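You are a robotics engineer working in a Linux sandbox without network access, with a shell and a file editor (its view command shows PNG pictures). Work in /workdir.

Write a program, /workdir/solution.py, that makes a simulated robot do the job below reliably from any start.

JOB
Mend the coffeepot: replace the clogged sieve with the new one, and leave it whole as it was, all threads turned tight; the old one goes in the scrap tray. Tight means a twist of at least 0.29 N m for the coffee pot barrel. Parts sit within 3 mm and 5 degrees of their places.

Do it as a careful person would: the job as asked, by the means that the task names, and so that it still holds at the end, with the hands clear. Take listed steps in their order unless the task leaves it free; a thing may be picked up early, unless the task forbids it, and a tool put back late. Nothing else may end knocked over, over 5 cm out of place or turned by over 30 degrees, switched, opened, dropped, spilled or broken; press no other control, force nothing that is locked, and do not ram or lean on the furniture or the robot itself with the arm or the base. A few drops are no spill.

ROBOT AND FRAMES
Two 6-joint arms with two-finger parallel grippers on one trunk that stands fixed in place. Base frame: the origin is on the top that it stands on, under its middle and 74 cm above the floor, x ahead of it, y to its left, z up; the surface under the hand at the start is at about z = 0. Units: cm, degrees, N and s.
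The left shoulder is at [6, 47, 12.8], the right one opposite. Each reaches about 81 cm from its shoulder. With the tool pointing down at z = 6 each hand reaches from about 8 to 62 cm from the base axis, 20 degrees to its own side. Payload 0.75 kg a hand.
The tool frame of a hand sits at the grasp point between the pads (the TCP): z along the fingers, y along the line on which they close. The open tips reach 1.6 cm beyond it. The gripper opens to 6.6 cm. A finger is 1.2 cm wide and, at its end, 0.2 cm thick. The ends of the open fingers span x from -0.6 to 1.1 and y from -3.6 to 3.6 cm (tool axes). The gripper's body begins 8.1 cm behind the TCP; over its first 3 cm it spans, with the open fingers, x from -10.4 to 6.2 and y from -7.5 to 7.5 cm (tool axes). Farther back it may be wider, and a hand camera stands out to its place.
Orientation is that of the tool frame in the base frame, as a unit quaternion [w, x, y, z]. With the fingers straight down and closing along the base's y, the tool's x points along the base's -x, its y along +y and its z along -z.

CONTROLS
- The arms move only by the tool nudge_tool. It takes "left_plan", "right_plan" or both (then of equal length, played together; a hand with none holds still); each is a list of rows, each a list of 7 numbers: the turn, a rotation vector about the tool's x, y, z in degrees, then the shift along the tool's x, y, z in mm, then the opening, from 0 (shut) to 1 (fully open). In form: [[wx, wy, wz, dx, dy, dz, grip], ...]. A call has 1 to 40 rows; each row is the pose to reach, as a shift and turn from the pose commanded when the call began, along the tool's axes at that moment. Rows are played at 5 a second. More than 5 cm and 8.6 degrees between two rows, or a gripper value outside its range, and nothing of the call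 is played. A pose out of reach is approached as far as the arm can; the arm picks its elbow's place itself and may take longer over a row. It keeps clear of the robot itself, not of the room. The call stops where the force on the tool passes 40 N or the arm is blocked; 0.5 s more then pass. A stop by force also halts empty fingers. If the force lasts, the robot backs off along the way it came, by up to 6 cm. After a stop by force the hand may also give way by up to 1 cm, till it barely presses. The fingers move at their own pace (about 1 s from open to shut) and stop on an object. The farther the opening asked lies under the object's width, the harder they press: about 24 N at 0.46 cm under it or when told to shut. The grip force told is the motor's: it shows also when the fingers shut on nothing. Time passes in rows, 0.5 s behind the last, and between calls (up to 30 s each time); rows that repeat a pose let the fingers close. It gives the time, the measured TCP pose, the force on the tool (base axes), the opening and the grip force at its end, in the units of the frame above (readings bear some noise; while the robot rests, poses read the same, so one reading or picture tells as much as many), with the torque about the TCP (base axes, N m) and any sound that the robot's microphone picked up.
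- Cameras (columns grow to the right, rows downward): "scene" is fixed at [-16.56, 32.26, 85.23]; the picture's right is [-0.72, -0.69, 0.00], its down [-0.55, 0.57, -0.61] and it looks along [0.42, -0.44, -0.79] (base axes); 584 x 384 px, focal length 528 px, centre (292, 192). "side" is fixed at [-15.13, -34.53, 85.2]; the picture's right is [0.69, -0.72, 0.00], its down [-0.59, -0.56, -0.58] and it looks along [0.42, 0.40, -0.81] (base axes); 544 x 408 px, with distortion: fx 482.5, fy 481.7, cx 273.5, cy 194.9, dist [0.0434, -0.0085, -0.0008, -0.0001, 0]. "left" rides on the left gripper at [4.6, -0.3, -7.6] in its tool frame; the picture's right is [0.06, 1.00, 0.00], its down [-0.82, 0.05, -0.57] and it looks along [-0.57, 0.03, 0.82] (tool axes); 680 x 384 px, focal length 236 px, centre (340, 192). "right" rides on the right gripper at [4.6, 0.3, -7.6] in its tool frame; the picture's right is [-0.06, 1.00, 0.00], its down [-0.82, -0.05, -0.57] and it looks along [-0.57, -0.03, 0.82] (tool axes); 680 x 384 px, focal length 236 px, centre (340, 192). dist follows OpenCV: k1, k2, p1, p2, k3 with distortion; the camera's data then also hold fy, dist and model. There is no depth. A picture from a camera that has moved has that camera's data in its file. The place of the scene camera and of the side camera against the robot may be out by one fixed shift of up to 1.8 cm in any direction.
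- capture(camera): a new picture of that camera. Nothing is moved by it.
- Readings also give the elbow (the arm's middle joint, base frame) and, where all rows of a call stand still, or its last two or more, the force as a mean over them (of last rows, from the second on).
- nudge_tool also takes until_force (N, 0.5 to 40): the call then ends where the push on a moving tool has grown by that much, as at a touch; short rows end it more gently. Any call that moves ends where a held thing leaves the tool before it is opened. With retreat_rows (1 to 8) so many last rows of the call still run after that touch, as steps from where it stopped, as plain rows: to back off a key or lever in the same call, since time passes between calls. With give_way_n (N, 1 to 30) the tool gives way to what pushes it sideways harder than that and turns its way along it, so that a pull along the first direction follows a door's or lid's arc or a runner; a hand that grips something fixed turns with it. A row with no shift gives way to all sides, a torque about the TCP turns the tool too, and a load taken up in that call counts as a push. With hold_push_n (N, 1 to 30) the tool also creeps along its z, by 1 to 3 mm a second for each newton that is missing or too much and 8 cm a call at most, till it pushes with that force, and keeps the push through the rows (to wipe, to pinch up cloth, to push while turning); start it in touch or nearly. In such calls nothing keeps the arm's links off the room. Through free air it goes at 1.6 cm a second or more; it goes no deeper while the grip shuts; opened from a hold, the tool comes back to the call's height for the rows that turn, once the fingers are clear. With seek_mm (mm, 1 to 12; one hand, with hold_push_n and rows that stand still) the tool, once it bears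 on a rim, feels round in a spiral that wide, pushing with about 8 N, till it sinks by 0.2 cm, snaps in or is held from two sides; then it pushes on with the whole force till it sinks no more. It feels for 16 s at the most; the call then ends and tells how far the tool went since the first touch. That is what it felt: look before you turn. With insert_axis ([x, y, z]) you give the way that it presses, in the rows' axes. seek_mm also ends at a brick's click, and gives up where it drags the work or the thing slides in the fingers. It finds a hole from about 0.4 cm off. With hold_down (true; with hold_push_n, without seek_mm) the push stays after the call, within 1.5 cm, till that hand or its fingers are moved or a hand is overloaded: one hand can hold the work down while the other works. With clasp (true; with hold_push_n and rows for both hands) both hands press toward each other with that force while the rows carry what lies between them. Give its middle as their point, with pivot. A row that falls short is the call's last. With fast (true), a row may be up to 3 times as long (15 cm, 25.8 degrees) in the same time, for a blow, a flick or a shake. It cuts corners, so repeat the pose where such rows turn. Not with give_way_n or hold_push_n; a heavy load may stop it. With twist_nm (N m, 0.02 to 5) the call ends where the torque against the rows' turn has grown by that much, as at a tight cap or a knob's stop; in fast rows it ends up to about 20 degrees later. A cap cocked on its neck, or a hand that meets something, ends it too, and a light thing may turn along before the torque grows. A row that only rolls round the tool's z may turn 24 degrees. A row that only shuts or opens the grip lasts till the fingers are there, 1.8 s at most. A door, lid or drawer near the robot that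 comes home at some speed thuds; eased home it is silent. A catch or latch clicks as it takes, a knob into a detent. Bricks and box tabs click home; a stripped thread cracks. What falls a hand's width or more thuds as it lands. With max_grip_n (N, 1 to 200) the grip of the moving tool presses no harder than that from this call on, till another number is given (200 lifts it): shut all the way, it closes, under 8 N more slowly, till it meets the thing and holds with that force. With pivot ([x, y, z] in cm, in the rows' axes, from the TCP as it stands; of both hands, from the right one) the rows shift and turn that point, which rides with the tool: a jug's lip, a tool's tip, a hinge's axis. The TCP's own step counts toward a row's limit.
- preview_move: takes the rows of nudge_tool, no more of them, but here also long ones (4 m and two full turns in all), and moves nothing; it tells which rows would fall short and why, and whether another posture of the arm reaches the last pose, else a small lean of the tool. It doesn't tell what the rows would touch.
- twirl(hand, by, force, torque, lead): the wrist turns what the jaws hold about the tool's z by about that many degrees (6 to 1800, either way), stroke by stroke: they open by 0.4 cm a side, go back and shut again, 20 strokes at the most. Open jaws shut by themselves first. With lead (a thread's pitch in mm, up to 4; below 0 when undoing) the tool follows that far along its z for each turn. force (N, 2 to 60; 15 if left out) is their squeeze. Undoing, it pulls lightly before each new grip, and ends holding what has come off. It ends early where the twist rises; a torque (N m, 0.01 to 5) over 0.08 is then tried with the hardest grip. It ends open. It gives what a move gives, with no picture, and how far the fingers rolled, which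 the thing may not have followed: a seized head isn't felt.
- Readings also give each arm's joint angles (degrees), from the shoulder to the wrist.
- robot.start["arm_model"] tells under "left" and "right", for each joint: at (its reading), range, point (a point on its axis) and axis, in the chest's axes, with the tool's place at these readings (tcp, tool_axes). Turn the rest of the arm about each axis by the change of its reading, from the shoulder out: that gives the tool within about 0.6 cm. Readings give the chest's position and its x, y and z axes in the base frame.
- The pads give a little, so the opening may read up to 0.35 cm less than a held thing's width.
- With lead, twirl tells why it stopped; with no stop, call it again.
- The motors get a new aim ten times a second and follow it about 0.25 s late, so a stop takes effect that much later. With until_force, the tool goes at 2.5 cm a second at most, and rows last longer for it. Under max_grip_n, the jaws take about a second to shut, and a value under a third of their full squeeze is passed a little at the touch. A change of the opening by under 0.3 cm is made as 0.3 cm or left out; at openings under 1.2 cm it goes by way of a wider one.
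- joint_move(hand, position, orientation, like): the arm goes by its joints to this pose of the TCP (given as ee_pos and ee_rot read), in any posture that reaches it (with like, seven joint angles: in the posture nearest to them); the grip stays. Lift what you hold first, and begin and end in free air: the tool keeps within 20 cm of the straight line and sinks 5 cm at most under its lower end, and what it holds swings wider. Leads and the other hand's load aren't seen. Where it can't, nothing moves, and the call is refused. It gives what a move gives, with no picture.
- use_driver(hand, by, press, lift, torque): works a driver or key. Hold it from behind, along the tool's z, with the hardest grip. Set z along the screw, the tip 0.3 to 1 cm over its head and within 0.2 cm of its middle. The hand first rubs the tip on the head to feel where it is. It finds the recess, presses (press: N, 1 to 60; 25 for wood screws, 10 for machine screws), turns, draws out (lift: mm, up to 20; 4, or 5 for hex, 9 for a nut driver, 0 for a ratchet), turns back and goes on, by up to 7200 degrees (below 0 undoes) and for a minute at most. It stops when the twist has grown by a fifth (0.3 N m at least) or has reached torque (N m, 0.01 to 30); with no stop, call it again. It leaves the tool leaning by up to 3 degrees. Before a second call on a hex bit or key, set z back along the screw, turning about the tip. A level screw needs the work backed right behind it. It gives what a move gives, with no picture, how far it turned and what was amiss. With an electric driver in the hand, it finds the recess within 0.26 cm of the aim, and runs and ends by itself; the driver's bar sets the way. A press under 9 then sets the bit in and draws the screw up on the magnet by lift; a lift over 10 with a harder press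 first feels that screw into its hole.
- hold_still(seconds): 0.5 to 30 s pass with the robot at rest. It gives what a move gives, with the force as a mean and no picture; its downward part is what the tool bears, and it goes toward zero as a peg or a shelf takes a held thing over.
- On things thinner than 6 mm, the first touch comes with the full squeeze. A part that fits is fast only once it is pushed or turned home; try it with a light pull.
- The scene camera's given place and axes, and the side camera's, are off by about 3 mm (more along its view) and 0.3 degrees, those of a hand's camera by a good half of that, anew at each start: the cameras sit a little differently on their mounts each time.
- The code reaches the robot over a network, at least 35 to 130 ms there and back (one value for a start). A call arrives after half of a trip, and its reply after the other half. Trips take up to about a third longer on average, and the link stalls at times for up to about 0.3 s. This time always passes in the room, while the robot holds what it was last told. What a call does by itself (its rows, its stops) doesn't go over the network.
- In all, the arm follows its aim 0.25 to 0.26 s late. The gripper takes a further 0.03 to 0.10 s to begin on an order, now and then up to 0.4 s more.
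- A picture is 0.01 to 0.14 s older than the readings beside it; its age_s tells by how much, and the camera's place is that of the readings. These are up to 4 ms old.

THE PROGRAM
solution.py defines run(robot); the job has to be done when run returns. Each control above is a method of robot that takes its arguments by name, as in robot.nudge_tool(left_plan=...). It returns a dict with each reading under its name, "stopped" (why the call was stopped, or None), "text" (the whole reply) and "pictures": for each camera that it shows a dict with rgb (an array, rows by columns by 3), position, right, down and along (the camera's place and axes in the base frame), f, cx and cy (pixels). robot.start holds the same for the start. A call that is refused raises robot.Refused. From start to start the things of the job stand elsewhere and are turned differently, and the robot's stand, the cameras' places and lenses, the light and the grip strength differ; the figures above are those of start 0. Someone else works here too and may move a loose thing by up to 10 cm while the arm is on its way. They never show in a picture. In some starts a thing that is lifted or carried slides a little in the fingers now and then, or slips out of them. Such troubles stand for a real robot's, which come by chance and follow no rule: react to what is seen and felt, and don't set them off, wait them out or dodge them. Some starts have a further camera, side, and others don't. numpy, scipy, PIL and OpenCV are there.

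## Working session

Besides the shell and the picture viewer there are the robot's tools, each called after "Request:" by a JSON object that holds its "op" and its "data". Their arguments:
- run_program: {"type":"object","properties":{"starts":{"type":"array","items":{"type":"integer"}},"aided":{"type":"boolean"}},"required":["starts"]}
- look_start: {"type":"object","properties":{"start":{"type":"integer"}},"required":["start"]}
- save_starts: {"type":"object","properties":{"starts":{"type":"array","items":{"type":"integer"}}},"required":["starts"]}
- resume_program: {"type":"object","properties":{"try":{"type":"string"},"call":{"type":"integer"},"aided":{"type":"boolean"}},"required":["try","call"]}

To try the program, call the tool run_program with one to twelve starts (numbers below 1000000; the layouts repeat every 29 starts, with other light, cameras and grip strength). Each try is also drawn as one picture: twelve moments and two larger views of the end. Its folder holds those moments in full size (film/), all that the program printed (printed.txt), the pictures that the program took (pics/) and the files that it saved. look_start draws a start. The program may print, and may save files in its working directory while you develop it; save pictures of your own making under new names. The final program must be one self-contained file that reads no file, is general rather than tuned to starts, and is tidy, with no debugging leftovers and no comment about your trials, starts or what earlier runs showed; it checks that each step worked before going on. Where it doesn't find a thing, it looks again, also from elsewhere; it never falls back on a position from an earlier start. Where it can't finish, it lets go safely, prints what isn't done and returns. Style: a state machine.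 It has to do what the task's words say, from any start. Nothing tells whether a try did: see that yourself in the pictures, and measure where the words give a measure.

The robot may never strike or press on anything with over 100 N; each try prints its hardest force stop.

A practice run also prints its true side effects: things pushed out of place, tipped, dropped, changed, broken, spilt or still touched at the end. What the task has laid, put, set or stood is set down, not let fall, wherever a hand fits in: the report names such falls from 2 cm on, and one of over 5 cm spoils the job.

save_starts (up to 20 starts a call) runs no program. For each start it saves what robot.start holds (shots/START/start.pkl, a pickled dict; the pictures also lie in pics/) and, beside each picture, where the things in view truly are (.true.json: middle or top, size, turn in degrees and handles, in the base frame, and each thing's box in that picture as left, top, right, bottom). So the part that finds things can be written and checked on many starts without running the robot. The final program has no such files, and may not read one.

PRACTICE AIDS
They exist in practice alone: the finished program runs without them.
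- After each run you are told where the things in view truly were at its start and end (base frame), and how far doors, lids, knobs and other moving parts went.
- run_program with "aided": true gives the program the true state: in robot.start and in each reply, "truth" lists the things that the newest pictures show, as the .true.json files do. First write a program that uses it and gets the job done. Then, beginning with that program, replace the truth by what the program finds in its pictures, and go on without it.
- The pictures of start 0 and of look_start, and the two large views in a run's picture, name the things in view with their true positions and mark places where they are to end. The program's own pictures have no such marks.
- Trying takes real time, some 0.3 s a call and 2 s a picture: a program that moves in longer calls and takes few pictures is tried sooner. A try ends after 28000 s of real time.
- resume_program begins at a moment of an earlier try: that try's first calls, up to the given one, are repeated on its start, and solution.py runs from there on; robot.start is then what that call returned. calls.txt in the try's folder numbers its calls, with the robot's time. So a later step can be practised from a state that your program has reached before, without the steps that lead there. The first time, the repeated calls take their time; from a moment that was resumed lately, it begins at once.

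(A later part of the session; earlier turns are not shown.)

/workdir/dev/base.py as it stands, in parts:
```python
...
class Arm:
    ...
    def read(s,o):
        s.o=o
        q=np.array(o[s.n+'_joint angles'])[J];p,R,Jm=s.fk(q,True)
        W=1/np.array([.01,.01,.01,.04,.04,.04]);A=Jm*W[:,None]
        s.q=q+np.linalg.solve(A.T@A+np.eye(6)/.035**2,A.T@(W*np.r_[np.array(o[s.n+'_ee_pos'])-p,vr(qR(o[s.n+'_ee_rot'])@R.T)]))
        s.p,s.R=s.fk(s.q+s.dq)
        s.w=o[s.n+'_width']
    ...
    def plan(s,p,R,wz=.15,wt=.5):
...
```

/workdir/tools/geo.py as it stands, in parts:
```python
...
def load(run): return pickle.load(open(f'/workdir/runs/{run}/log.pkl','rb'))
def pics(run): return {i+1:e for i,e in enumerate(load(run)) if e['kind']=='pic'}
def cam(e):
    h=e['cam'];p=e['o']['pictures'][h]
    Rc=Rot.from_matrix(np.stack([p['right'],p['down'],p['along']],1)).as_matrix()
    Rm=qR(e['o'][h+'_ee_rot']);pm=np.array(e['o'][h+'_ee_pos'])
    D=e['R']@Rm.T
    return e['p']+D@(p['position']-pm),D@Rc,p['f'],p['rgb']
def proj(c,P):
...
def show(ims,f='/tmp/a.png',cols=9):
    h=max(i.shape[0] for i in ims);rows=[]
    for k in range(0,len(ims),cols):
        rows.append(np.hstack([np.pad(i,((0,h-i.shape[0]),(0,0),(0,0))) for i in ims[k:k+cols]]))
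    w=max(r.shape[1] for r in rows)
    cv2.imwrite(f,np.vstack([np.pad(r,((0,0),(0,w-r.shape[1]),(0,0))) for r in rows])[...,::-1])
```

View /tmp/a.png

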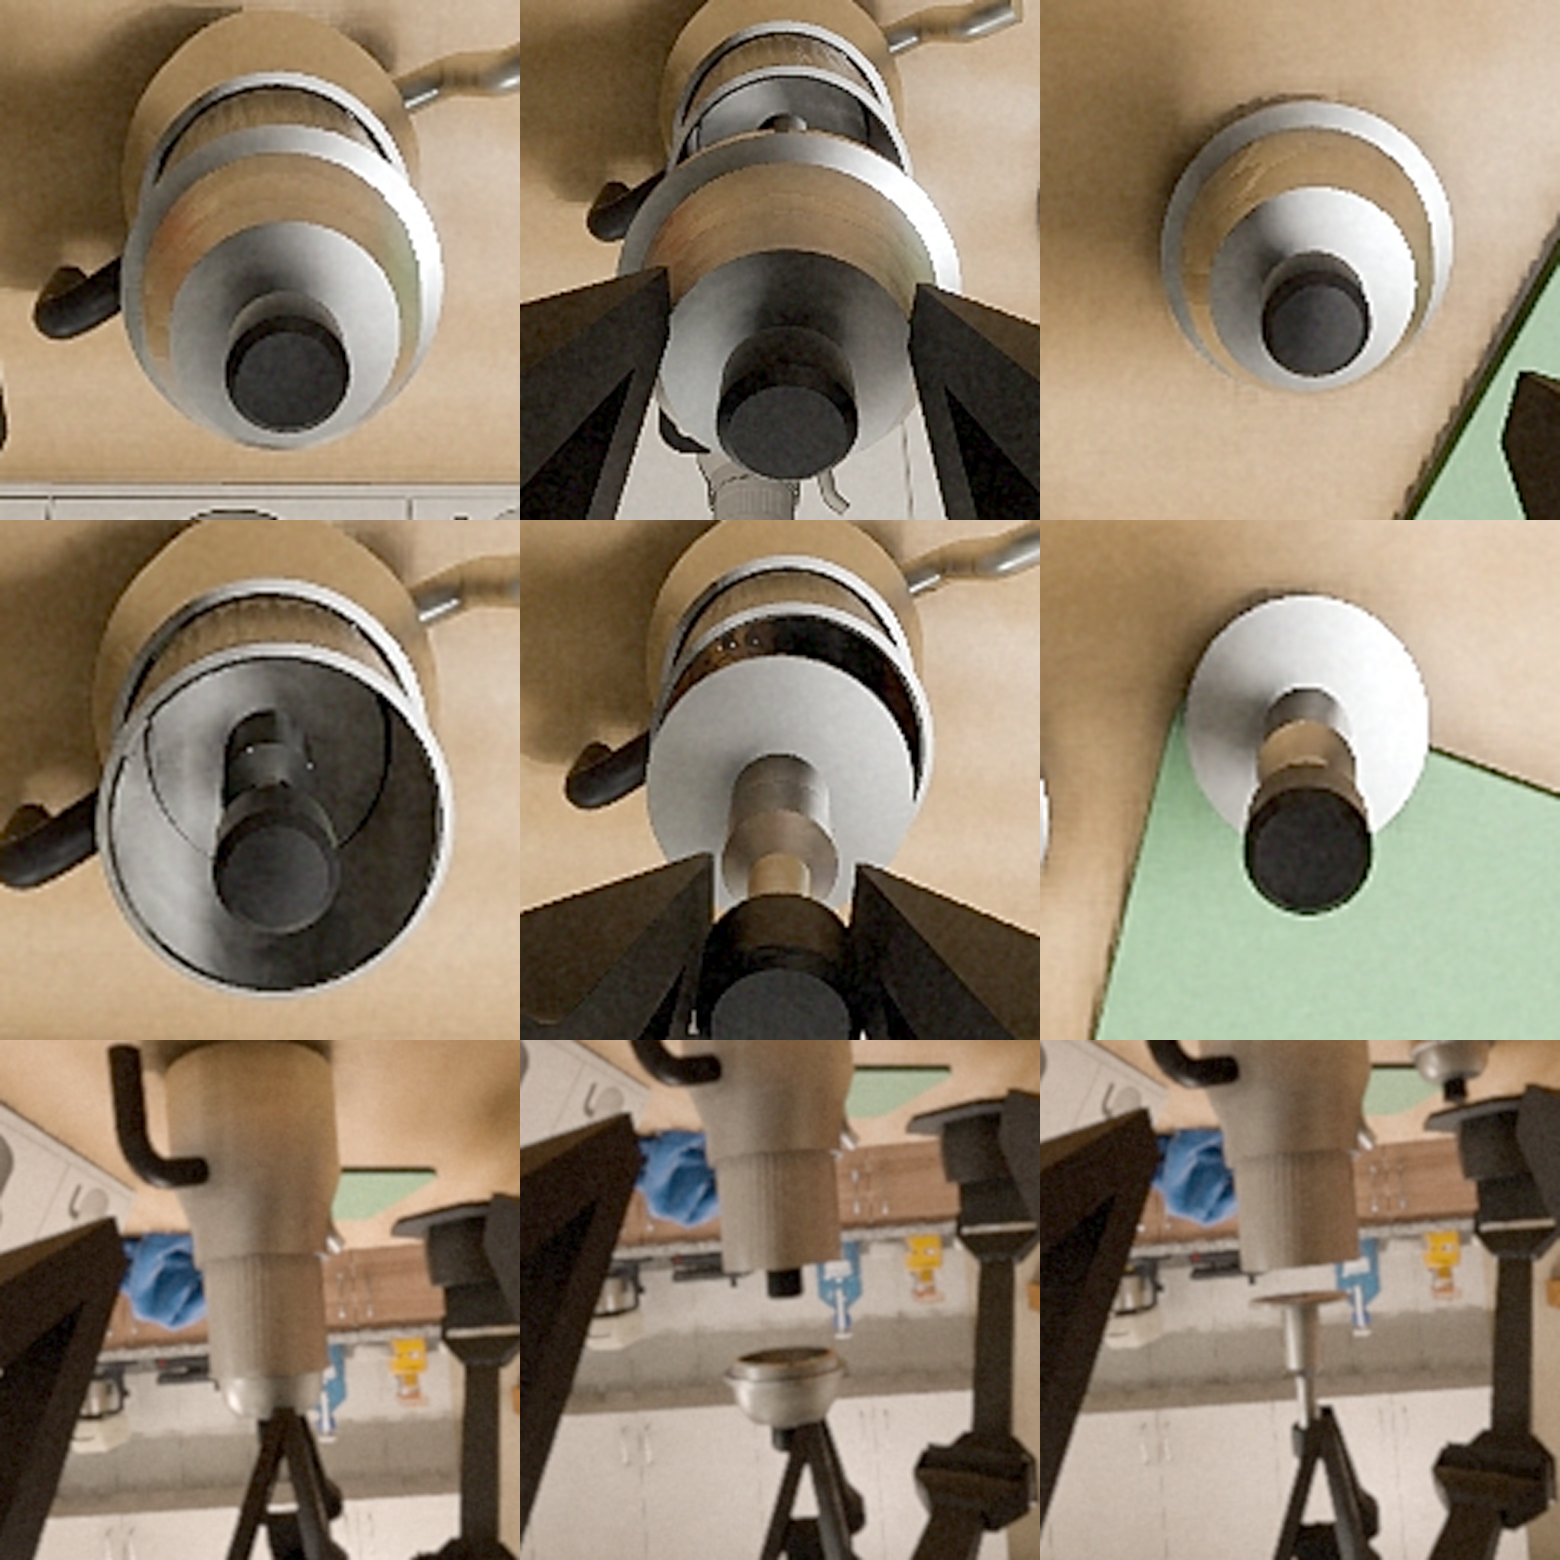

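```bash
cd /workdir
mkdir -p src; cat > src/00_head.py <<'EOF'
import cv2
import numpy as np
from scipy.optimize import least_squares
from scipy.spatial.transform import Rotation

UP = np.array([0.0, 0.0, 1.0])
DOWN = np.diag([-1.0, 1.0, -1.0])


# ---------------------------------------------------------------- geometry

def unit(v):
    return v / np.linalg.norm(v, axis=-1, keepdims=True)


def turn(rotvec):
    return Rotation.from_rotvec(rotvec, degrees=True).as_matrix()


def rotvec(matrix):
    return Rotation.from_matrix(matrix).as_rotvec(degrees=True)


def from_quat(q):
    return Rotation.from_quat([q[1], q[2], q[3], q[0]]).as_matrix()


def swing(a, b):
    """The smallest rotation that takes direction a to direction b."""
    axis = np.cross(a, b)
    size = np.linalg.norm(axis)
    return turn(axis / max(size, 1e-9) * np.degrees(np.arctan2(size, a @ b)))


def lean(axis):
    return np.degrees(np.arccos(np.clip(axis[2], -1, 1)))


def heading(degrees):
    return np.array([np.cos(np.radians(degrees)), np.sin(np.radians(degrees)), 0.0])


def bearing(v):
    return np.degrees(np.arctan2(v[1], v[0]))


def wrap(degrees):
    return (degrees + 180) % 360 - 180


def flat(v):
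    return np.array([v[0], v[1], 0.0])


def gap(a, b):
    return np.hypot(a[0] - b[0], a[1] - b[1])


def tool_axes(yaw, pitch=0.0):
    """Fingers down, camera looking toward `yaw`, fingers raised that way by `pitch`."""
    return turn([0, 0, yaw]) @ turn([0, -pitch, 0]) @ DOWN

EOF
cat > src/20_vision.py <<'EOF'

# ---------------------------------------------------------------- vision

class View:
    """A picture with the place of its camera, as brightness and greyness channels."""

    def __init__(self, picture, origin, axes):
        self.rgb = picture["rgb"]
        self.origin, self.axes = origin, axes
        self.f = picture["f"]
        self.centre = np.array([picture["cx"], picture["cy"]]) - 0.5
        log = np.log(cv2.GaussianBlur(self.rgb.astype(np.float32), (0, 0), 0.7) + 15)
        self.log = log
        self.channels = np.dstack([log.mean(2), log[..., 2] - log[..., 0]])
        self.free = np.zeros(self.rgb.shape[:2], np.uint8)
        self.free[3:-3, 3:-3] = 1
        self.slopes = {}

    def project(self, points):
        local = (points - self.origin) @ self.axes
        return local[..., :2] / np.maximum(local[..., 2:], 0.5) * self.f + self.centre

    def on_level(self, pixels, z):
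        rays = np.c_[(pixels - self.centre) / self.f, np.ones(len(pixels))] @ self.axes.T
        return self.origin + rays * ((z - self.origin[2]) / np.minimum(rays[:, 2:], -1e-3))

    def hide(self, points, margin=3):
        hull = cv2.convexHull(np.round(self.project(points)).astype(np.int32))
        cv2.fillConvexPoly(self.free, hull, 0)
        cv2.polylines(self.free, [hull], True, 0, 2 * margin)

    def index(self, pixels):
        height, width = self.free.shape
        return (np.clip(pixels[..., 1] + 0.5, 0, height - 1).astype(int) * width
                + np.clip(pixels[..., 0] + 0.5, 0, width - 1).astype(int))

    def is_free(self, pixels):
        return self.free.ravel()[self.index(pixels)] > 0

    def sample(self, image, pixels):
        return cv2.remap(image, pixels.astype(np.float32), None, cv2.INTER_LINEAR,
                         borderMode=cv2.BORDER_REPLICATE)

    def slope(self, blur):
        """Per pixel: both channels' steps along the columns, then along the rows."""
        if blur not in self.slopes:
            smooth = cv2.GaussianBlur(self.channels, (0, 0), blur)
            rows, columns = np.gradient(smooth, axis=(0, 1))
            self.slopes[blur] = (np.dstack([columns, rows]) * (1 + 1.5 * blur)).reshape(-1, 4)
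        return self.slopes[blur]


class Outline:
    """The edges of a turned shape that a camera sees, as points about the shape's foot."""

    def __init__(self, shape, foot, axis, eye, count):
        frame = swing(UP, axis)
        eye = (eye - foot) @ frame
        points, outward, tangents, kinds, owner = [], [], [], [], []
        for number, (r, z, kind) in enumerate(shape.rings):
            angles = np.linspace(0, 2 * np.pi, max(8, int(count * min(1, r / 2))), endpoint=False)
            radial = np.c_[np.cos(angles), np.sin(angles), 0 * angles]
            points.append(radial * r + UP * z)
            outward.append(radial)
            tangents.append(np.cross(UP, radial))
            kinds += [kind] * len(angles)
            owner += [number] * len(angles)
        for number, (r, low, high, kind) in enumerate(shape.walls, len(shape.rings)):
            spread = np.degrees(np.arccos(min(1, r / max(np.hypot(*eye[:2]), 1e-3))))
            heights = np.linspace(low, high, max(2, int(count * (high - low) / 25)))
            for side in (-1, 1) if spread > 10 else ():
                radial = heading(bearing(eye) + side * spread)
                points.append(radial * r + UP * heights[:, None])
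                outward.append(np.tile(radial, (len(heights), 1)))
                tangents.append(np.tile(UP, (len(heights), 1)))
                kinds += [kind] * len(heights)
                owner += [number] * len(heights)
        points = np.vstack(points)
        seen = np.ones(len(points), bool)
        radius = np.hypot(points[:, 0], points[:, 1])
        for inner, outer, z in shape.solids:
            share = (z - points[:, 2]) / (eye[2] - points[:, 2])
            crossing = np.linalg.norm((points + (eye - points) * share[:, None])[:, :2], axis=1)
            clear = np.where(radius < inner + 0.01, crossing < inner - 0.05, crossing > outer + 0.05)
            seen &= clear | (share < 0.004)
        self.points = points[seen] @ frame.T
        self.outward = np.vstack(outward)[seen] @ frame.T
        self.tangents = np.vstack(tangents)[seen] @ frame.T
        self.kinds = np.array(kinds, np.float32)[seen]
        self.owner = np.array(owner)[seen]

    def normals(self, view, foot):
        pixels = view.project(foot + self.points)
        along = unit(view.project(foot + self.points + 0.01 * self.tangents) - pixels + 1e-9)
        normals = along[:, ::-1] * [1, -1]
        out = view.project(foot + self.points + 0.01 * self.outward) - pixels
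        return pixels, normals * np.sign((normals * out).sum(1))[:, None]


def response(steps, kinds):
    """How well outward steps of brightness and greyness suit each kind of edge."""
    bright, grey = steps[..., 0], steps[..., 1]
    return (kinds[..., 0] * bright + kinds[..., 1] * grey
            + kinds[..., 2] * np.abs(bright) + kinds[..., 3] * np.abs(grey))


def rate(view, shape, feet, axis, blur, count=24):
    """Scores many places for a shape at once; they lie within a few cm of each other."""
    middle = feet.mean(0)
    outline = Outline(shape, middle, axis, view.origin, count)
    if len(outline.points) < 6:
        return np.zeros(len(feet))
    normals = outline.normals(view, middle)[1].astype(np.float32)
    index = view.index(view.project((feet[:, None] + outline.points).astype(np.float32)))
    slopes = view.slope(blur)[index]
    across = slopes[..., :2] * normals[:, :1] + slopes[..., 2:] * normals[:, 1:]
    along = slopes[..., :2] * normals[:, 1:] - slopes[..., 2:] * normals[:, :1]
    value = response(across, outline.kinds) - 0.7 * response(np.abs(along), np.abs(outline.kinds))
    free = view.free.ravel()[index]
    return (np.tanh(value / 0.15) * free).sum(1) / (0.7 * free.sum(1) + 0.3 * len(normals))


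def grid(middle, reach, step):
    axes = [np.arange(-np.round(r / s), np.round(r / s) + 1) * s for r, s in zip(reach, step)]
    return middle + np.stack(np.meshgrid(*axes), -1).reshape(-1, 3)


class Sighting:
    """Where a shape's foot is, where its axis points and how well its edges were met."""

    def __init__(self, foot, axis, score=0.0, certainty=None):
        self.foot, self.axis, self.score, self.certainty = foot, axis, score, certainty

    def at(self, height):
        return self.foot + self.axis * height


def match_edges(view, outline, foot, width):
    """For each outline point: the offset of the best edge along its normal, and its weight."""
    pixels, normals = outline.normals(view, foot)
    offsets = np.arange(-width - 1.5, width + 1.6, 0.5)
    profile = view.sample(view.channels, pixels[:, None] + normals[:, None] * offsets[:, None])
    value = response(profile[:, 4:] - profile[:, :-4], outline.kinds[:, None])
    offsets = offsets[2:-2]
    best = (value * np.exp(-0.5 * (offsets / width) ** 2))[:, 1:-1].argmax(1) + 1
    before, peak, after = (value[np.arange(len(best)), best + k] for k in (-1, 0, 1))
    shift = np.clip(0.5 * (before - after) / np.minimum(before - 2 * peak + after, -1e-4), -1, 1)
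    free = view.is_free(pixels)
    weight = np.clip((peak - 0.03) / 0.12, 0, 1) * free
    return pixels, normals, offsets[best] + 0.5 * shift, weight, free


def refine(view, shape, foot, axis, sigma_z, sigma_tilt, widths=(3, 2, 1.5, 1.5, 1.5)):
    """Fits a shape to the edges near it; height and tilt are held by the given spreads."""
    prior = 1 / np.array([3.0, 3.0, sigma_z, *[np.radians(sigma_tilt)] * 2]) ** 2
    state = np.zeros(5)
    pivot, first_axis = foot + axis * shape.pivot, axis
    for width in widths:
        outline = Outline(shape, foot, axis, view.origin, 96)
        if len(outline.points) < 10:
            return Sighting(foot, axis)
        pixels, normals, offset, weight, free = match_edges(view, outline, foot, width)
        arms = outline.points - axis * shape.pivot
        motions = [np.eye(3)[k] for k in range(3)] + [np.cross(np.eye(3)[k], arms) for k in range(2)]
        slope = np.stack([((view.project(foot + outline.points + 1e-3 * m) - pixels) * normals).sum(1)
                          for m in motions], 1) * 1e3
        step = np.zeros(5)
        for _ in range(4):
            close = 1 / (1 + ((offset - slope @ step) / (0.4 * width)) ** 2)
            certainty = slope.T @ (slope * (weight * close)[:, None])
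            step = np.linalg.solve(certainty + np.diag(prior),
                                   slope.T @ (weight * close * offset) - prior * state)
        state += step
        axis = turn([*np.degrees(state[3:]), 0]) @ first_axis
        foot = pivot + state[:3] - axis * shape.pivot
    score = (weight * close).sum() / (0.7 * free.sum() + 0.3 * len(free))
    return Sighting(foot, axis, score, certainty)


def locate(view, shape, foot, axis=UP, reach=1.5, sigma_z=0.3, sigma_tilt=1.0):
    """Finds a shape within `reach` of where it is thought to be."""
    distance = np.linalg.norm(foot + axis * shape.pivot - view.origin)
    pixel = distance / view.f
    tiles = grid(foot, [reach - 2 if reach > 3 else 0] * 2 + [0], [4, 4, 1])
    span = 2.0 if reach > 3 else reach
    found = []
    for tile in tiles:
        feet = grid(tile, [span, span, 1.5 * sigma_z], [2.5 * pixel, 2.5 * pixel, 10 * pixel])
        scores = rate(view, shape, feet, axis, 1.3)
        for _ in range(2):
            best = scores.argmax()
            found.append((scores[best], feet[best]))
            scores[np.linalg.norm((feet - feet[best])[:, :2], axis=1) < 0.5] = -1
    found.sort(key=lambda item: -item[0])
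    sightings = []
    for _, place in found[:4]:
        feet = grid(place, [4 * pixel, 4 * pixel, 8 * pixel], [pixel, pixel, 4 * pixel])
        place = feet[rate(view, shape, feet, axis, 0.6).argmax()]
        place = place + (view.origin - place) * (foot[2] - place[2]) / (view.origin[2] - place[2]) * (sigma_z < 0.1)
        sightings.append(refine(view, shape, place, axis, sigma_z, sigma_tilt))
    return max(sightings, key=lambda s: s.score)

EOF
cat > src/10_shapes.py <<'EOF'

# ---------------------------------------------------------------- the parts

# Kinds of edge, going outward: weights on the step in brightness, in greyness and on their sizes.
# Level metal mirrors the grey ceiling, upright metal the wooden table; knobs are black.
GREY_IN = (0, -1, 0.25, 0)
GREY_OUT = (0, 1, 0.25, 0)
DARK_IN = (0.6, 0, 0, 0)
ANY_EDGE = (0, 0, 0.5, 0.5)


class Shape:
    """A turned part, heights from its foot: edge rings, upright walls, and what blocks the view."""

    def __init__(self, rings=(), walls=(), solids=(), pivot=0.0):
        self.rings, self.walls, self.solids = list(rings), list(walls), list(solids)
        self.pivot = pivot

    def topped(self, other, z):
        return Shape(self.rings + [(r, h + z, kind) for r, h, kind in other.rings],
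                     self.walls + [(r, a + z, b + z, kind) for r, a, b, kind in other.walls],
                     self.solids + [(a, b, h + z) for a, b, h in other.solids], other.pivot + z)


LID = Shape(rings=[(3.1, 0.8, GREY_IN), (2.7, 0.8, GREY_OUT), (1.85, 2.8, GREY_IN), (0.9, 4.45, DARK_IN)],
            solids=[(-1, 3.1, 0.8), (-1, 2.3, 1.9), (-1, 1.85, 2.8), (-1, 0.9, 3.6), (-1, 0.9, 4.45)], pivot=2.0)
BARREL = Shape(rings=[(3.0, 6.2, GREY_IN), (2.75, 6.2, DARK_IN)],
               solids=[(2.75, 3.0, z) for z in (2, 4, 6.2)], pivot=6.2)
JUG = Shape(rings=[(3.4, 9.5, GREY_IN), (3.1, 9.5, DARK_IN)], solids=[(3.1, 3.4, 9.5)], pivot=9.5)
TAMPER = Shape(rings=[(2.6, 0.3, GREY_IN), (0.9, 7.75, DARK_IN)],
               solids=[(-1, 0.9, z) for z in (1, 2, 3, 4, 5, 6, 7, 7.75)], pivot=3.0)
SIEVE = Shape(rings=[(2.95, 0.3, GREY_IN), (0.55, 3.1, ANY_EDGE)], walls=[(0.55, 0.6, 2.9, ANY_EDGE)],
              solids=[(-1, 0.55, z) for z in (1, 2, 3.1)], pivot=0.3)
OPEN_POT = JUG.topped(BARREL, 8.6)
WHOLE_POT = OPEN_POT.topped(LID, 14.2)

EOF
cat > tools/vis.py <<'EOF'
import sys,pickle,json,glob,time
exec(''.join(open('/workdir/src/'+f).read() for f in ['00_head.py','10_shapes.py','20_vision.py']))
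from geo import pics,cam,show,load
np.set_printoptions(precision=2,suppress=True,linewidth=200)
def fingers(v,p,R,w):
    for sg in (-1,1):
        P=np.array([[.8,0,1.7],[-.4,0,1.7],[.8,.3,1.7],[-2,.2,-4],[2.1,.2,-4],[2.1,3,-4],[-2,6,-5]])*[1,sg,1]+[0,sg*w/2,0]
        v.hide(p+P@R.T)
def view_of(e):
    c=cam(e);v=View(e['o']['pictures'][e['cam']],c[0],c[1]);fingers(v,e['p'],e['R'],e['o'][e['cam']+'_width']);return v
def start_view(s,h):
    st=pickle.load(open(f'/workdir/shots/{s}/start.pkl','rb'));p=st['pictures'][h]
    v=View(p,np.array(p['position']),Rotation.from_matrix(np.stack([p['right'],p['down'],p['along']],1)).as_matrix())
    fingers(v,np.array(st[h+'_ee_pos']),from_quat(st[h+'_ee_rot']),6.6);return v
def start_truth(s):
    T={}
    for f in glob.glob(f'/workdir/shots/{s}/pics/*.true.json'):
        j=json.load(open(f));j=j['things'] if isinstance(j,dict) and 'things' in j else j
        for t in j:T[t['name']]=t
    return T
def draw(v,shape,s,size=380,txt=''):
    o=Outline(shape,s.foot,s.axis,v.origin,48);u=v.project(s.foot+o.points)
    lo=u.min(0);hi=u.max(0);h=int(max(hi-lo)/2*1.15+6);c=np.round((lo+hi)/2).astype(int)
    M=np.array([[size/(2*h),0,0],[0,size/(2*h),0]]);M[:,2]=size/2-M[0,0]*c
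    im=cv2.warpAffine(v.rgb,M,(size,size),flags=cv2.INTER_CUBIC);im=((im/255)**.75*255).astype(np.uint8)
    for q,f in zip(u@M[:,:2].T+M[:,2],v.is_free(u)): cv2.circle(im,(int(round(q[0])),int(round(q[1]))),1,(255,0,0) if f else (0,0,255),-1)
    cv2.putText(im,txt+' %.2f'%s.score,(3,14),0,.5,(255,255,0));return im
EOF
cat > /tmp/a.py <<'EOF'
from vis import *
ims=[]
for r,i,sh,c in [('005_start0',7,WHOLE_POT,[28.4,4.4,.7]),('005_start0',12,WHOLE_POT,[28.4,4.4,.7]),('005_start0',34,LID,[17.7,17,.7]),('005_start0',19,LID,[28.7,4.2,20]),
   ('005_start0',40,OPEN_POT,[28.4,4.4,.7]),('005_start0',46,OPEN_POT,[28.4,4.4,.7]),('006_start0',25,OPEN_POT,[28.4,4.4,.7]),('006_start0',28,OPEN_POT,[28.4,4.4,.7]),('013_start0',3,OPEN_POT,[28.4,4.4,.7]),
   ('006_start0',21,TAMPER,[16,25.9,1.5]),('006_start0',11,TAMPER,[28.6,4.1,17]),('005_start0',26,LID,[17.4,15.8,1.8])]:
    v=view_of(pics(r)[i]);t=time.time();s=locate(v,sh,np.array(c,float),sigma_z=.5,sigma_tilt=3);print(r,i,s.foot,s.at(sh.pivot),s.axis*57.3,s.score.round(2),round(time.time()-t,2))
    ims.append(draw(v,sh,s,txt=str(i)))
show(ims,cols=4)
EOF
./py /tmp/a.py
```

```text
005_start0 7 [28.57  4.63  0.76] [28.66  4.81 16.95] [ 0.32  0.63 57.3 ] 0.48 0.24
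005_start0 12 [28.58  4.68  0.62] [28.76  4.85 16.82] [ 0.64  0.6  57.29] 0.41 0.28
005_start0 34 [17.96 17.14  1.02] [17.82 17.12  3.02] [-3.92 -0.54 57.16] 0.48 0.09
005_start0 19 [29.21  4.58 20.22] [29.04  4.54 22.22] [-4.89 -1.08 57.08] 0.39 0.11
005_start0 40 [28.61  4.5   0.78] [28.65  4.61 15.58] [ 0.14  0.41 57.3 ] 0.63 0.09
005_start0 46 [28.74  4.62  0.6 ] [28.73  4.67 15.4 ] [-0.02  0.21 57.3 ] 0.63 0.12
006_start0 25 [28.62  4.52  0.57] [28.78  4.66 15.37] [ 0.6   0.56 57.29] 0.68 0.09
006_start0 28 [28.58  4.47  0.43] [28.82  4.66 15.23] [ 0.93  0.74 57.29] 0.62 0.15
013_start0 3 [28.77  4.43  0.57] [28.96  4.7  15.36] [ 0.75  1.02 57.29] 0.65 0.09
006_start0 21 [15.91 25.92  1.71] [15.84 25.96  4.71] [-1.26  0.79 57.28] 0.65 0.05
006_start0 11 [28.97  4.4  17.22] [28.92  4.41 20.22] [-0.99  0.18 57.29] 0.6 0.07
005_start0 26 [17.89 16.02  1.74] [17.72 16.02  3.74] [-4.89 -0.18 57.09] 0.46 0.12
```

View /tmp/a.png

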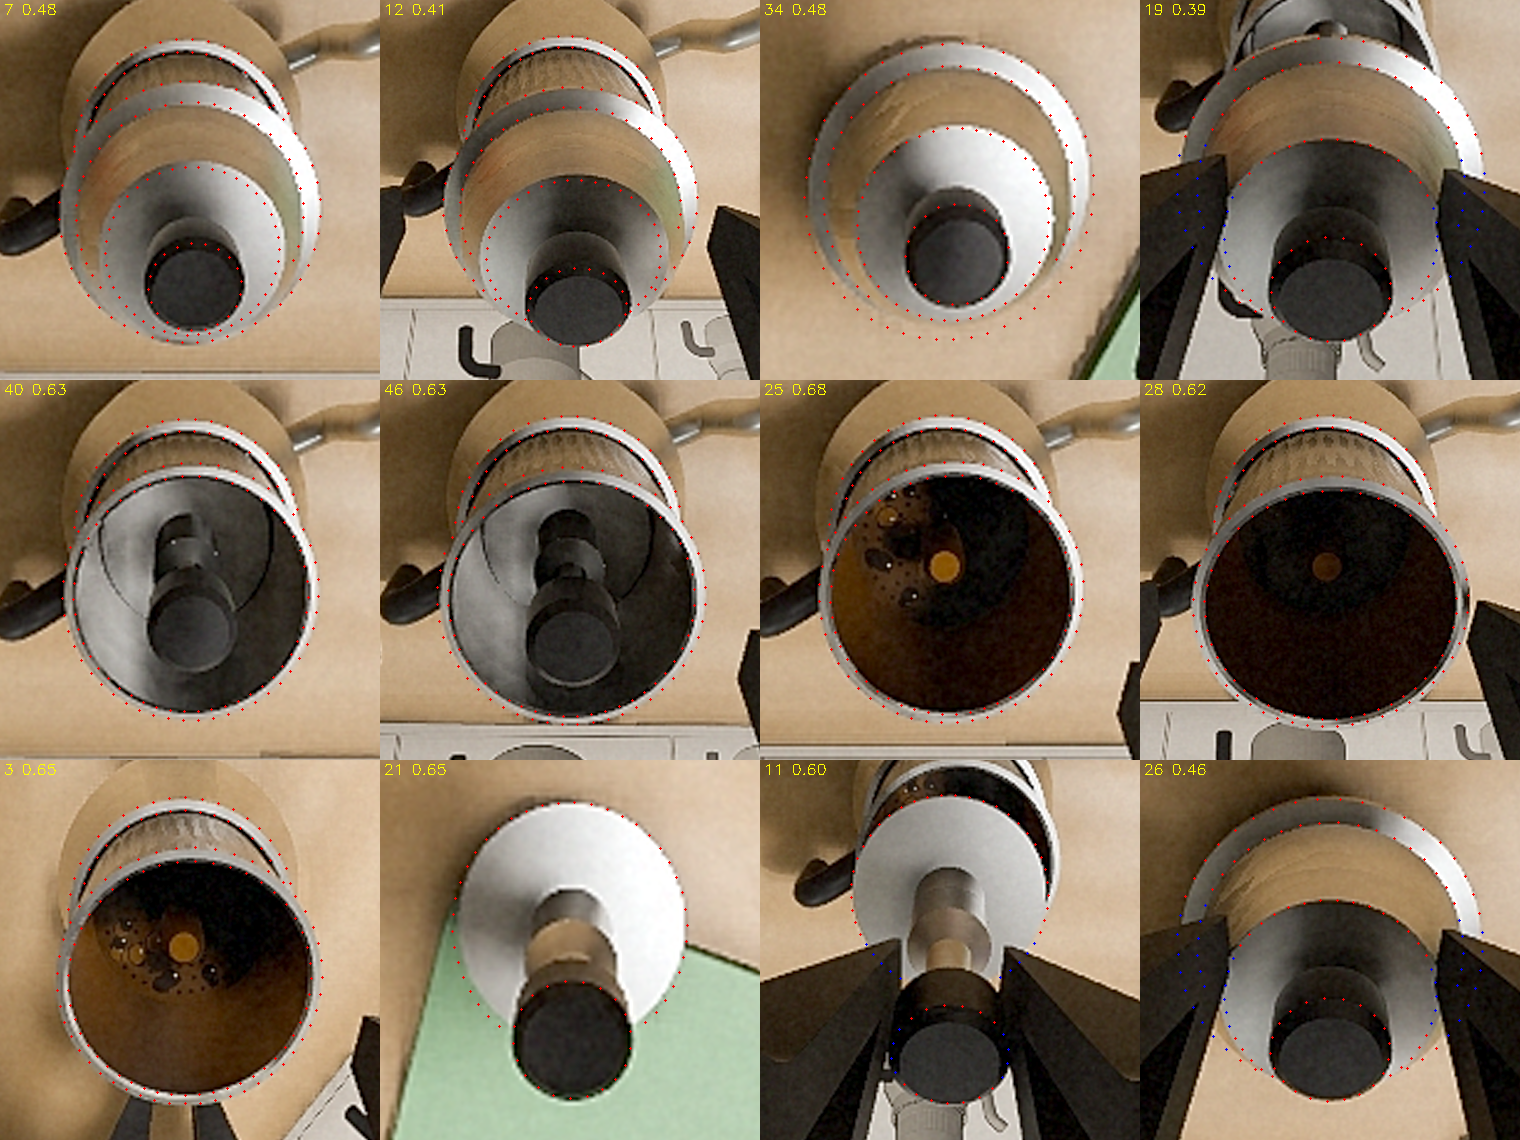

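```bash
cd /workdir; cat >> tools/vis.py <<'EOF'
def joint(items,shape,fix,iters=8,sz=.5,st=4):
    """items: [view,foot,axis]; fix: set of (ring,'r'/'z')"""
    n=len(shape.rings)
    for it in range(iters):
        wd=2.5 if it<3 else 1.5
        H=np.eye(2*n)*1.;b=np.zeros(2*n);sc=[];per=np.zeros((n,2))
        for k,(v,f,a) in enumerate(items):
            s=refine(v,shape,f,a,sz,st,widths=(wd,wd));items[k][1:]=s.foot,s.axis;sc.append(s.score)
            o=Outline(shape,s.foot,s.axis,v.origin,96);px,nr,off,w,fr=match_edges(v,o,s.foot,wd)
            keep=o.owner<n
            mo=[np.eye(3)[k] for k in range(3)]+[np.cross(np.eye(3)[k],o.points-s.axis*shape.pivot) for k in range(2)]
            for j in range(n): mo+=[o.outward*(o.owner==j)[:,None],s.axis*(o.owner==j)[:,None]]
            Jm=np.stack([((v.project(s.foot+o.points+1e-3*m)-px)*nr).sum(1) for m in mo],1)*1e3
            w=w/(1+(off/(.5*wd))**2);A=Jm.T@(Jm*w[:,None]);g=Jm.T@(w*off)
            for j in range(n): per[j]+=w[o.owner==j].sum(),fr[o.owner==j].sum()
            Ai=np.linalg.inv(A[:5,:5]+np.diag([.1,.1,.1,10,10]))
            H+=A[5:,5:]-A[5:,:5]@Ai@A[:5,5:];b+=g[5:]-A[5:,:5]@Ai@g[:5]
        for j,c in fix: H[2*j+(c=='z'),2*j+(c=='z')]+=1e9
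        d=np.linalg.solve(H,b)
        old=shape.rings;shape.rings=[(r+d[2*j],z+d[2*j+1],kk) for j,(r,z,kk) in enumerate(old)]
        for (r0,z0,_),(r1,z1,_) in zip(old,shape.rings):
            shape.solids=[(r1 if abs(a-r0)<1e-6 else a,r1 if abs(b_-r0)<1e-6 else b_,z1 if abs(z-z0)<1e-6 and (abs(a-r0)<1e-6 or abs(b_-r0)<1e-6) else z) for a,b_,z in shape.solids]
    sd=np.sqrt(np.diag(np.linalg.inv(H)))
    for j,(r,z,k) in enumerate(shape.rings): print('ring %d r %.3f z %.3f (+-%.3f %.3f) hit %.2f'%(j,r,z,sd[2*j],sd[2*j+1],per[j,0]/max(per[j,1],1)),k)
    print('scores',np.array(sc))
EOF
cat > /tmp/a.py <<'EOF'
from vis import *
it=[]
for r,i in [('005_start0',40),('005_start0',46),('006_start0',25),('006_start0',28),('013_start0',3),('013_start0',8),('007_start0',12),('006_start0',33),('006_start0',6)]:
    v=view_of(pics(r)[i]);s=locate(v,OPEN_POT,np.array([28.4,4.4,.7]),sigma_z=.5,sigma_tilt=3);it.append([v,s.foot,s.axis])
joint(it,OPEN_POT,[(0,'z'),(1,'z'),(2,'z'),(3,'z')])
for v,f,a in it: print(v.origin,f,f+a*14.8,a*57.3)
ims=[];it=[]
for s in range(40):
    T=start_truth(s);c=np.r_[T['coffee pot barrel']['centre'][:2],0]
    for h in ('left','right'):
        v=start_view(s,h);u=v.project(c+UP*np.array([[9],[18]]))
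        if not v.is_free(u).all():continue
        g=locate(v,WHOLE_POT,c,reach=3,sigma_z=.7,sigma_tilt=4);print(s,h,g.at(16)-c-UP*16,g.axis*57.3,g.score.round(2));ims.append(draw(v,WHOLE_POT,g,250,f'{s}{h[0]}'))
show(ims,cols=7)
EOF
./py /tmp/a.py
```

```text
ring 0 r 3.419 z 9.500 (+-0.031 0.000) hit 0.83 (0, -1, 0.25, 0)
ring 1 r 3.167 z 9.500 (+-0.030 0.000) hit 0.90 (0.6, 0, 0, 0)
ring 2 r 2.990 z 14.800 (+-0.036 0.000) hit 0.70 (0, -1, 0.25, 0)
ring 3 r 2.748 z 14.800 (+-0.034 0.000) hit 0.64 (0.6, 0, 0, 0)
scores [0.66 0.67 0.7  0.63 0.71 0.64 0.73 0.32 0.57]
[23.71  4.09 31.38] [28.75  4.5   0.74] [28.66  4.62 15.54] [-0.35  0.46 57.3 ]
[23.8   4.16 27.57] [28.84  4.58  0.53] [28.77  4.7  15.33] [-0.27  0.48 57.3 ]
[24.17  3.72 29.05] [28.76  4.5   0.58] [28.77  4.66 15.38] [ 0.06  0.64 57.3 ]
[23.97  4.11 24.98] [28.74  4.48  0.4 ] [28.83  4.66 15.2 ] [ 0.34  0.71 57.29]
[25.97  8.82 28.07] [28.85  4.32  0.57] [28.96  4.69 15.37] [ 0.42  1.46 57.28]
[26.18  8.48 25.58] [28.93  4.37  0.56] [29.01  4.67 15.35] [ 0.3   1.15 57.29]
[18.63  4.31 31.19] [28.64  4.4   0.4 ] [28.68  4.51 15.2 ] [ 0.16  0.41 57.3 ]
[23.77 12.98 24.63] [28.34  2.94  1.07] [28.58  5.26 15.69] [ 0.92  8.98 56.58]
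[23.88  4.08 24.36] [28.79  4.44  0.59] [28.84  4.71 15.38] [ 0.21  1.04 57.29]
0 left [-0.32  0.58 -0.26] [-1.68 -1.56 57.25] 0.44
0 right [-0.44  0.64  0.32] [ 0.9  -1.16 57.28] 0.39
2 left [-0.18  0.62  0.75] [ 0.44  0.89 57.29] 0.41
2 right [-0.39 -0.49  0.26] [ 0.65  0.55 57.29] 0.35
3 left [ 0.49 -0.51 -0.19] [-1.89 -1.4  57.25] 0.42
3 right [-0.42  1.17 -0.71] [ 0.77 -0.59 57.29] 0.27
5 left [-1.49  0.41  0.52] [ 1.93  0.87 57.26] 0.45
5 right [-0.38  1.31  0.76] [-1.65 -2.85 57.21] 0.41
6 left [-0.94  0.73  0.09] [ 2.85 -1.55 57.21] 0.45
6 right [-0.87 -0.26  0.21] [ 2.04 -0.02 57.26] 0.39
7 left [-0.33 -0.6   0.91] [ 1.36  1.62 57.26] 0.4
9 left [ 0.13 -0.4   0.78] [-1.91 -0.34 57.27] 0.44
9 right [ 0.03  0.58 -0.26] [-1.08  0.74 57.29] 0.39
11 left [ 0.81  0.1  -0.33] [-3.03 -3.8  57.09] 0.5
15 left [ 0.26  1.51 -0.29] [-0.87 -4.3  57.13] 0.46
17 left [ 1.36 -0.55 -0.27] [-5.11 -4.44 56.9 ] 0.46
19 left [-0.61 -0.6   0.96] [ 0.08  1.67 57.28] 0.38
19 right [ 1.46  0.49 -0.64] [-4.2   0.83 57.14] 0.39
20 left [-1.15  0.31 -0.22] [-0.25 -1.68 57.27] 0.39
20 right [ 0.25 -0.81 -0.51] [ 0.77  1.82 57.27] 0.44
21 right [-1.77  0.37  0.22] [ 2.42 -0.59 57.25] 0.45
22 left [ 0.16  0.13 -0.24] [-2.21 -1.51 57.24] 0.5
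22 right [ 0.32 -0.28 -0.24] [ 0.46  0.25 57.3 ] 0.4
23 right [ 0.51 -0.45 -0.98] [-0.8   3.28 57.2 ] 0.41
29 left [-0.49  0.52 -0.  ] [-0.02 -1.41 57.28] 0.46
29 right [-0.55  0.63  0.5 ] [ 1.02 -1.22 57.28] 0.41
31 right [ 0.29 -0.49  0.28] [ 0.95 -0.02 57.29] 0.31
32 left [ 0.25 -0.25  0.19] [-0.99 -1.84 57.26] 0.48
32 right [-0.78 -0.6   0.31] [ 4.54 -1.16 57.11] 0.43
34 left [-1.16  0.13  0.66] [ 1.94  0.9  57.26] 0.45
34 right [-0.11  1.26  0.1 ] [-0.97 -1.67 57.27] 0.41
35 left [-0.84  1.05 -0.02] [ 2.85 -1.19 57.22] 0.44
35 right [-1.48  0.04  0.21] [ 2.42  0.12 57.25] 0.39
36 left [-0.41 -0.33  0.84] [ 1.78  1.06 57.26] 0.41
38 left [ 0.44 -0.36 -0.03] [-2.54 -0.16 57.24] 0.49
38 right [-0.14  0.68 -0.1 ] [-1.83  0.59 57.27] 0.4
```

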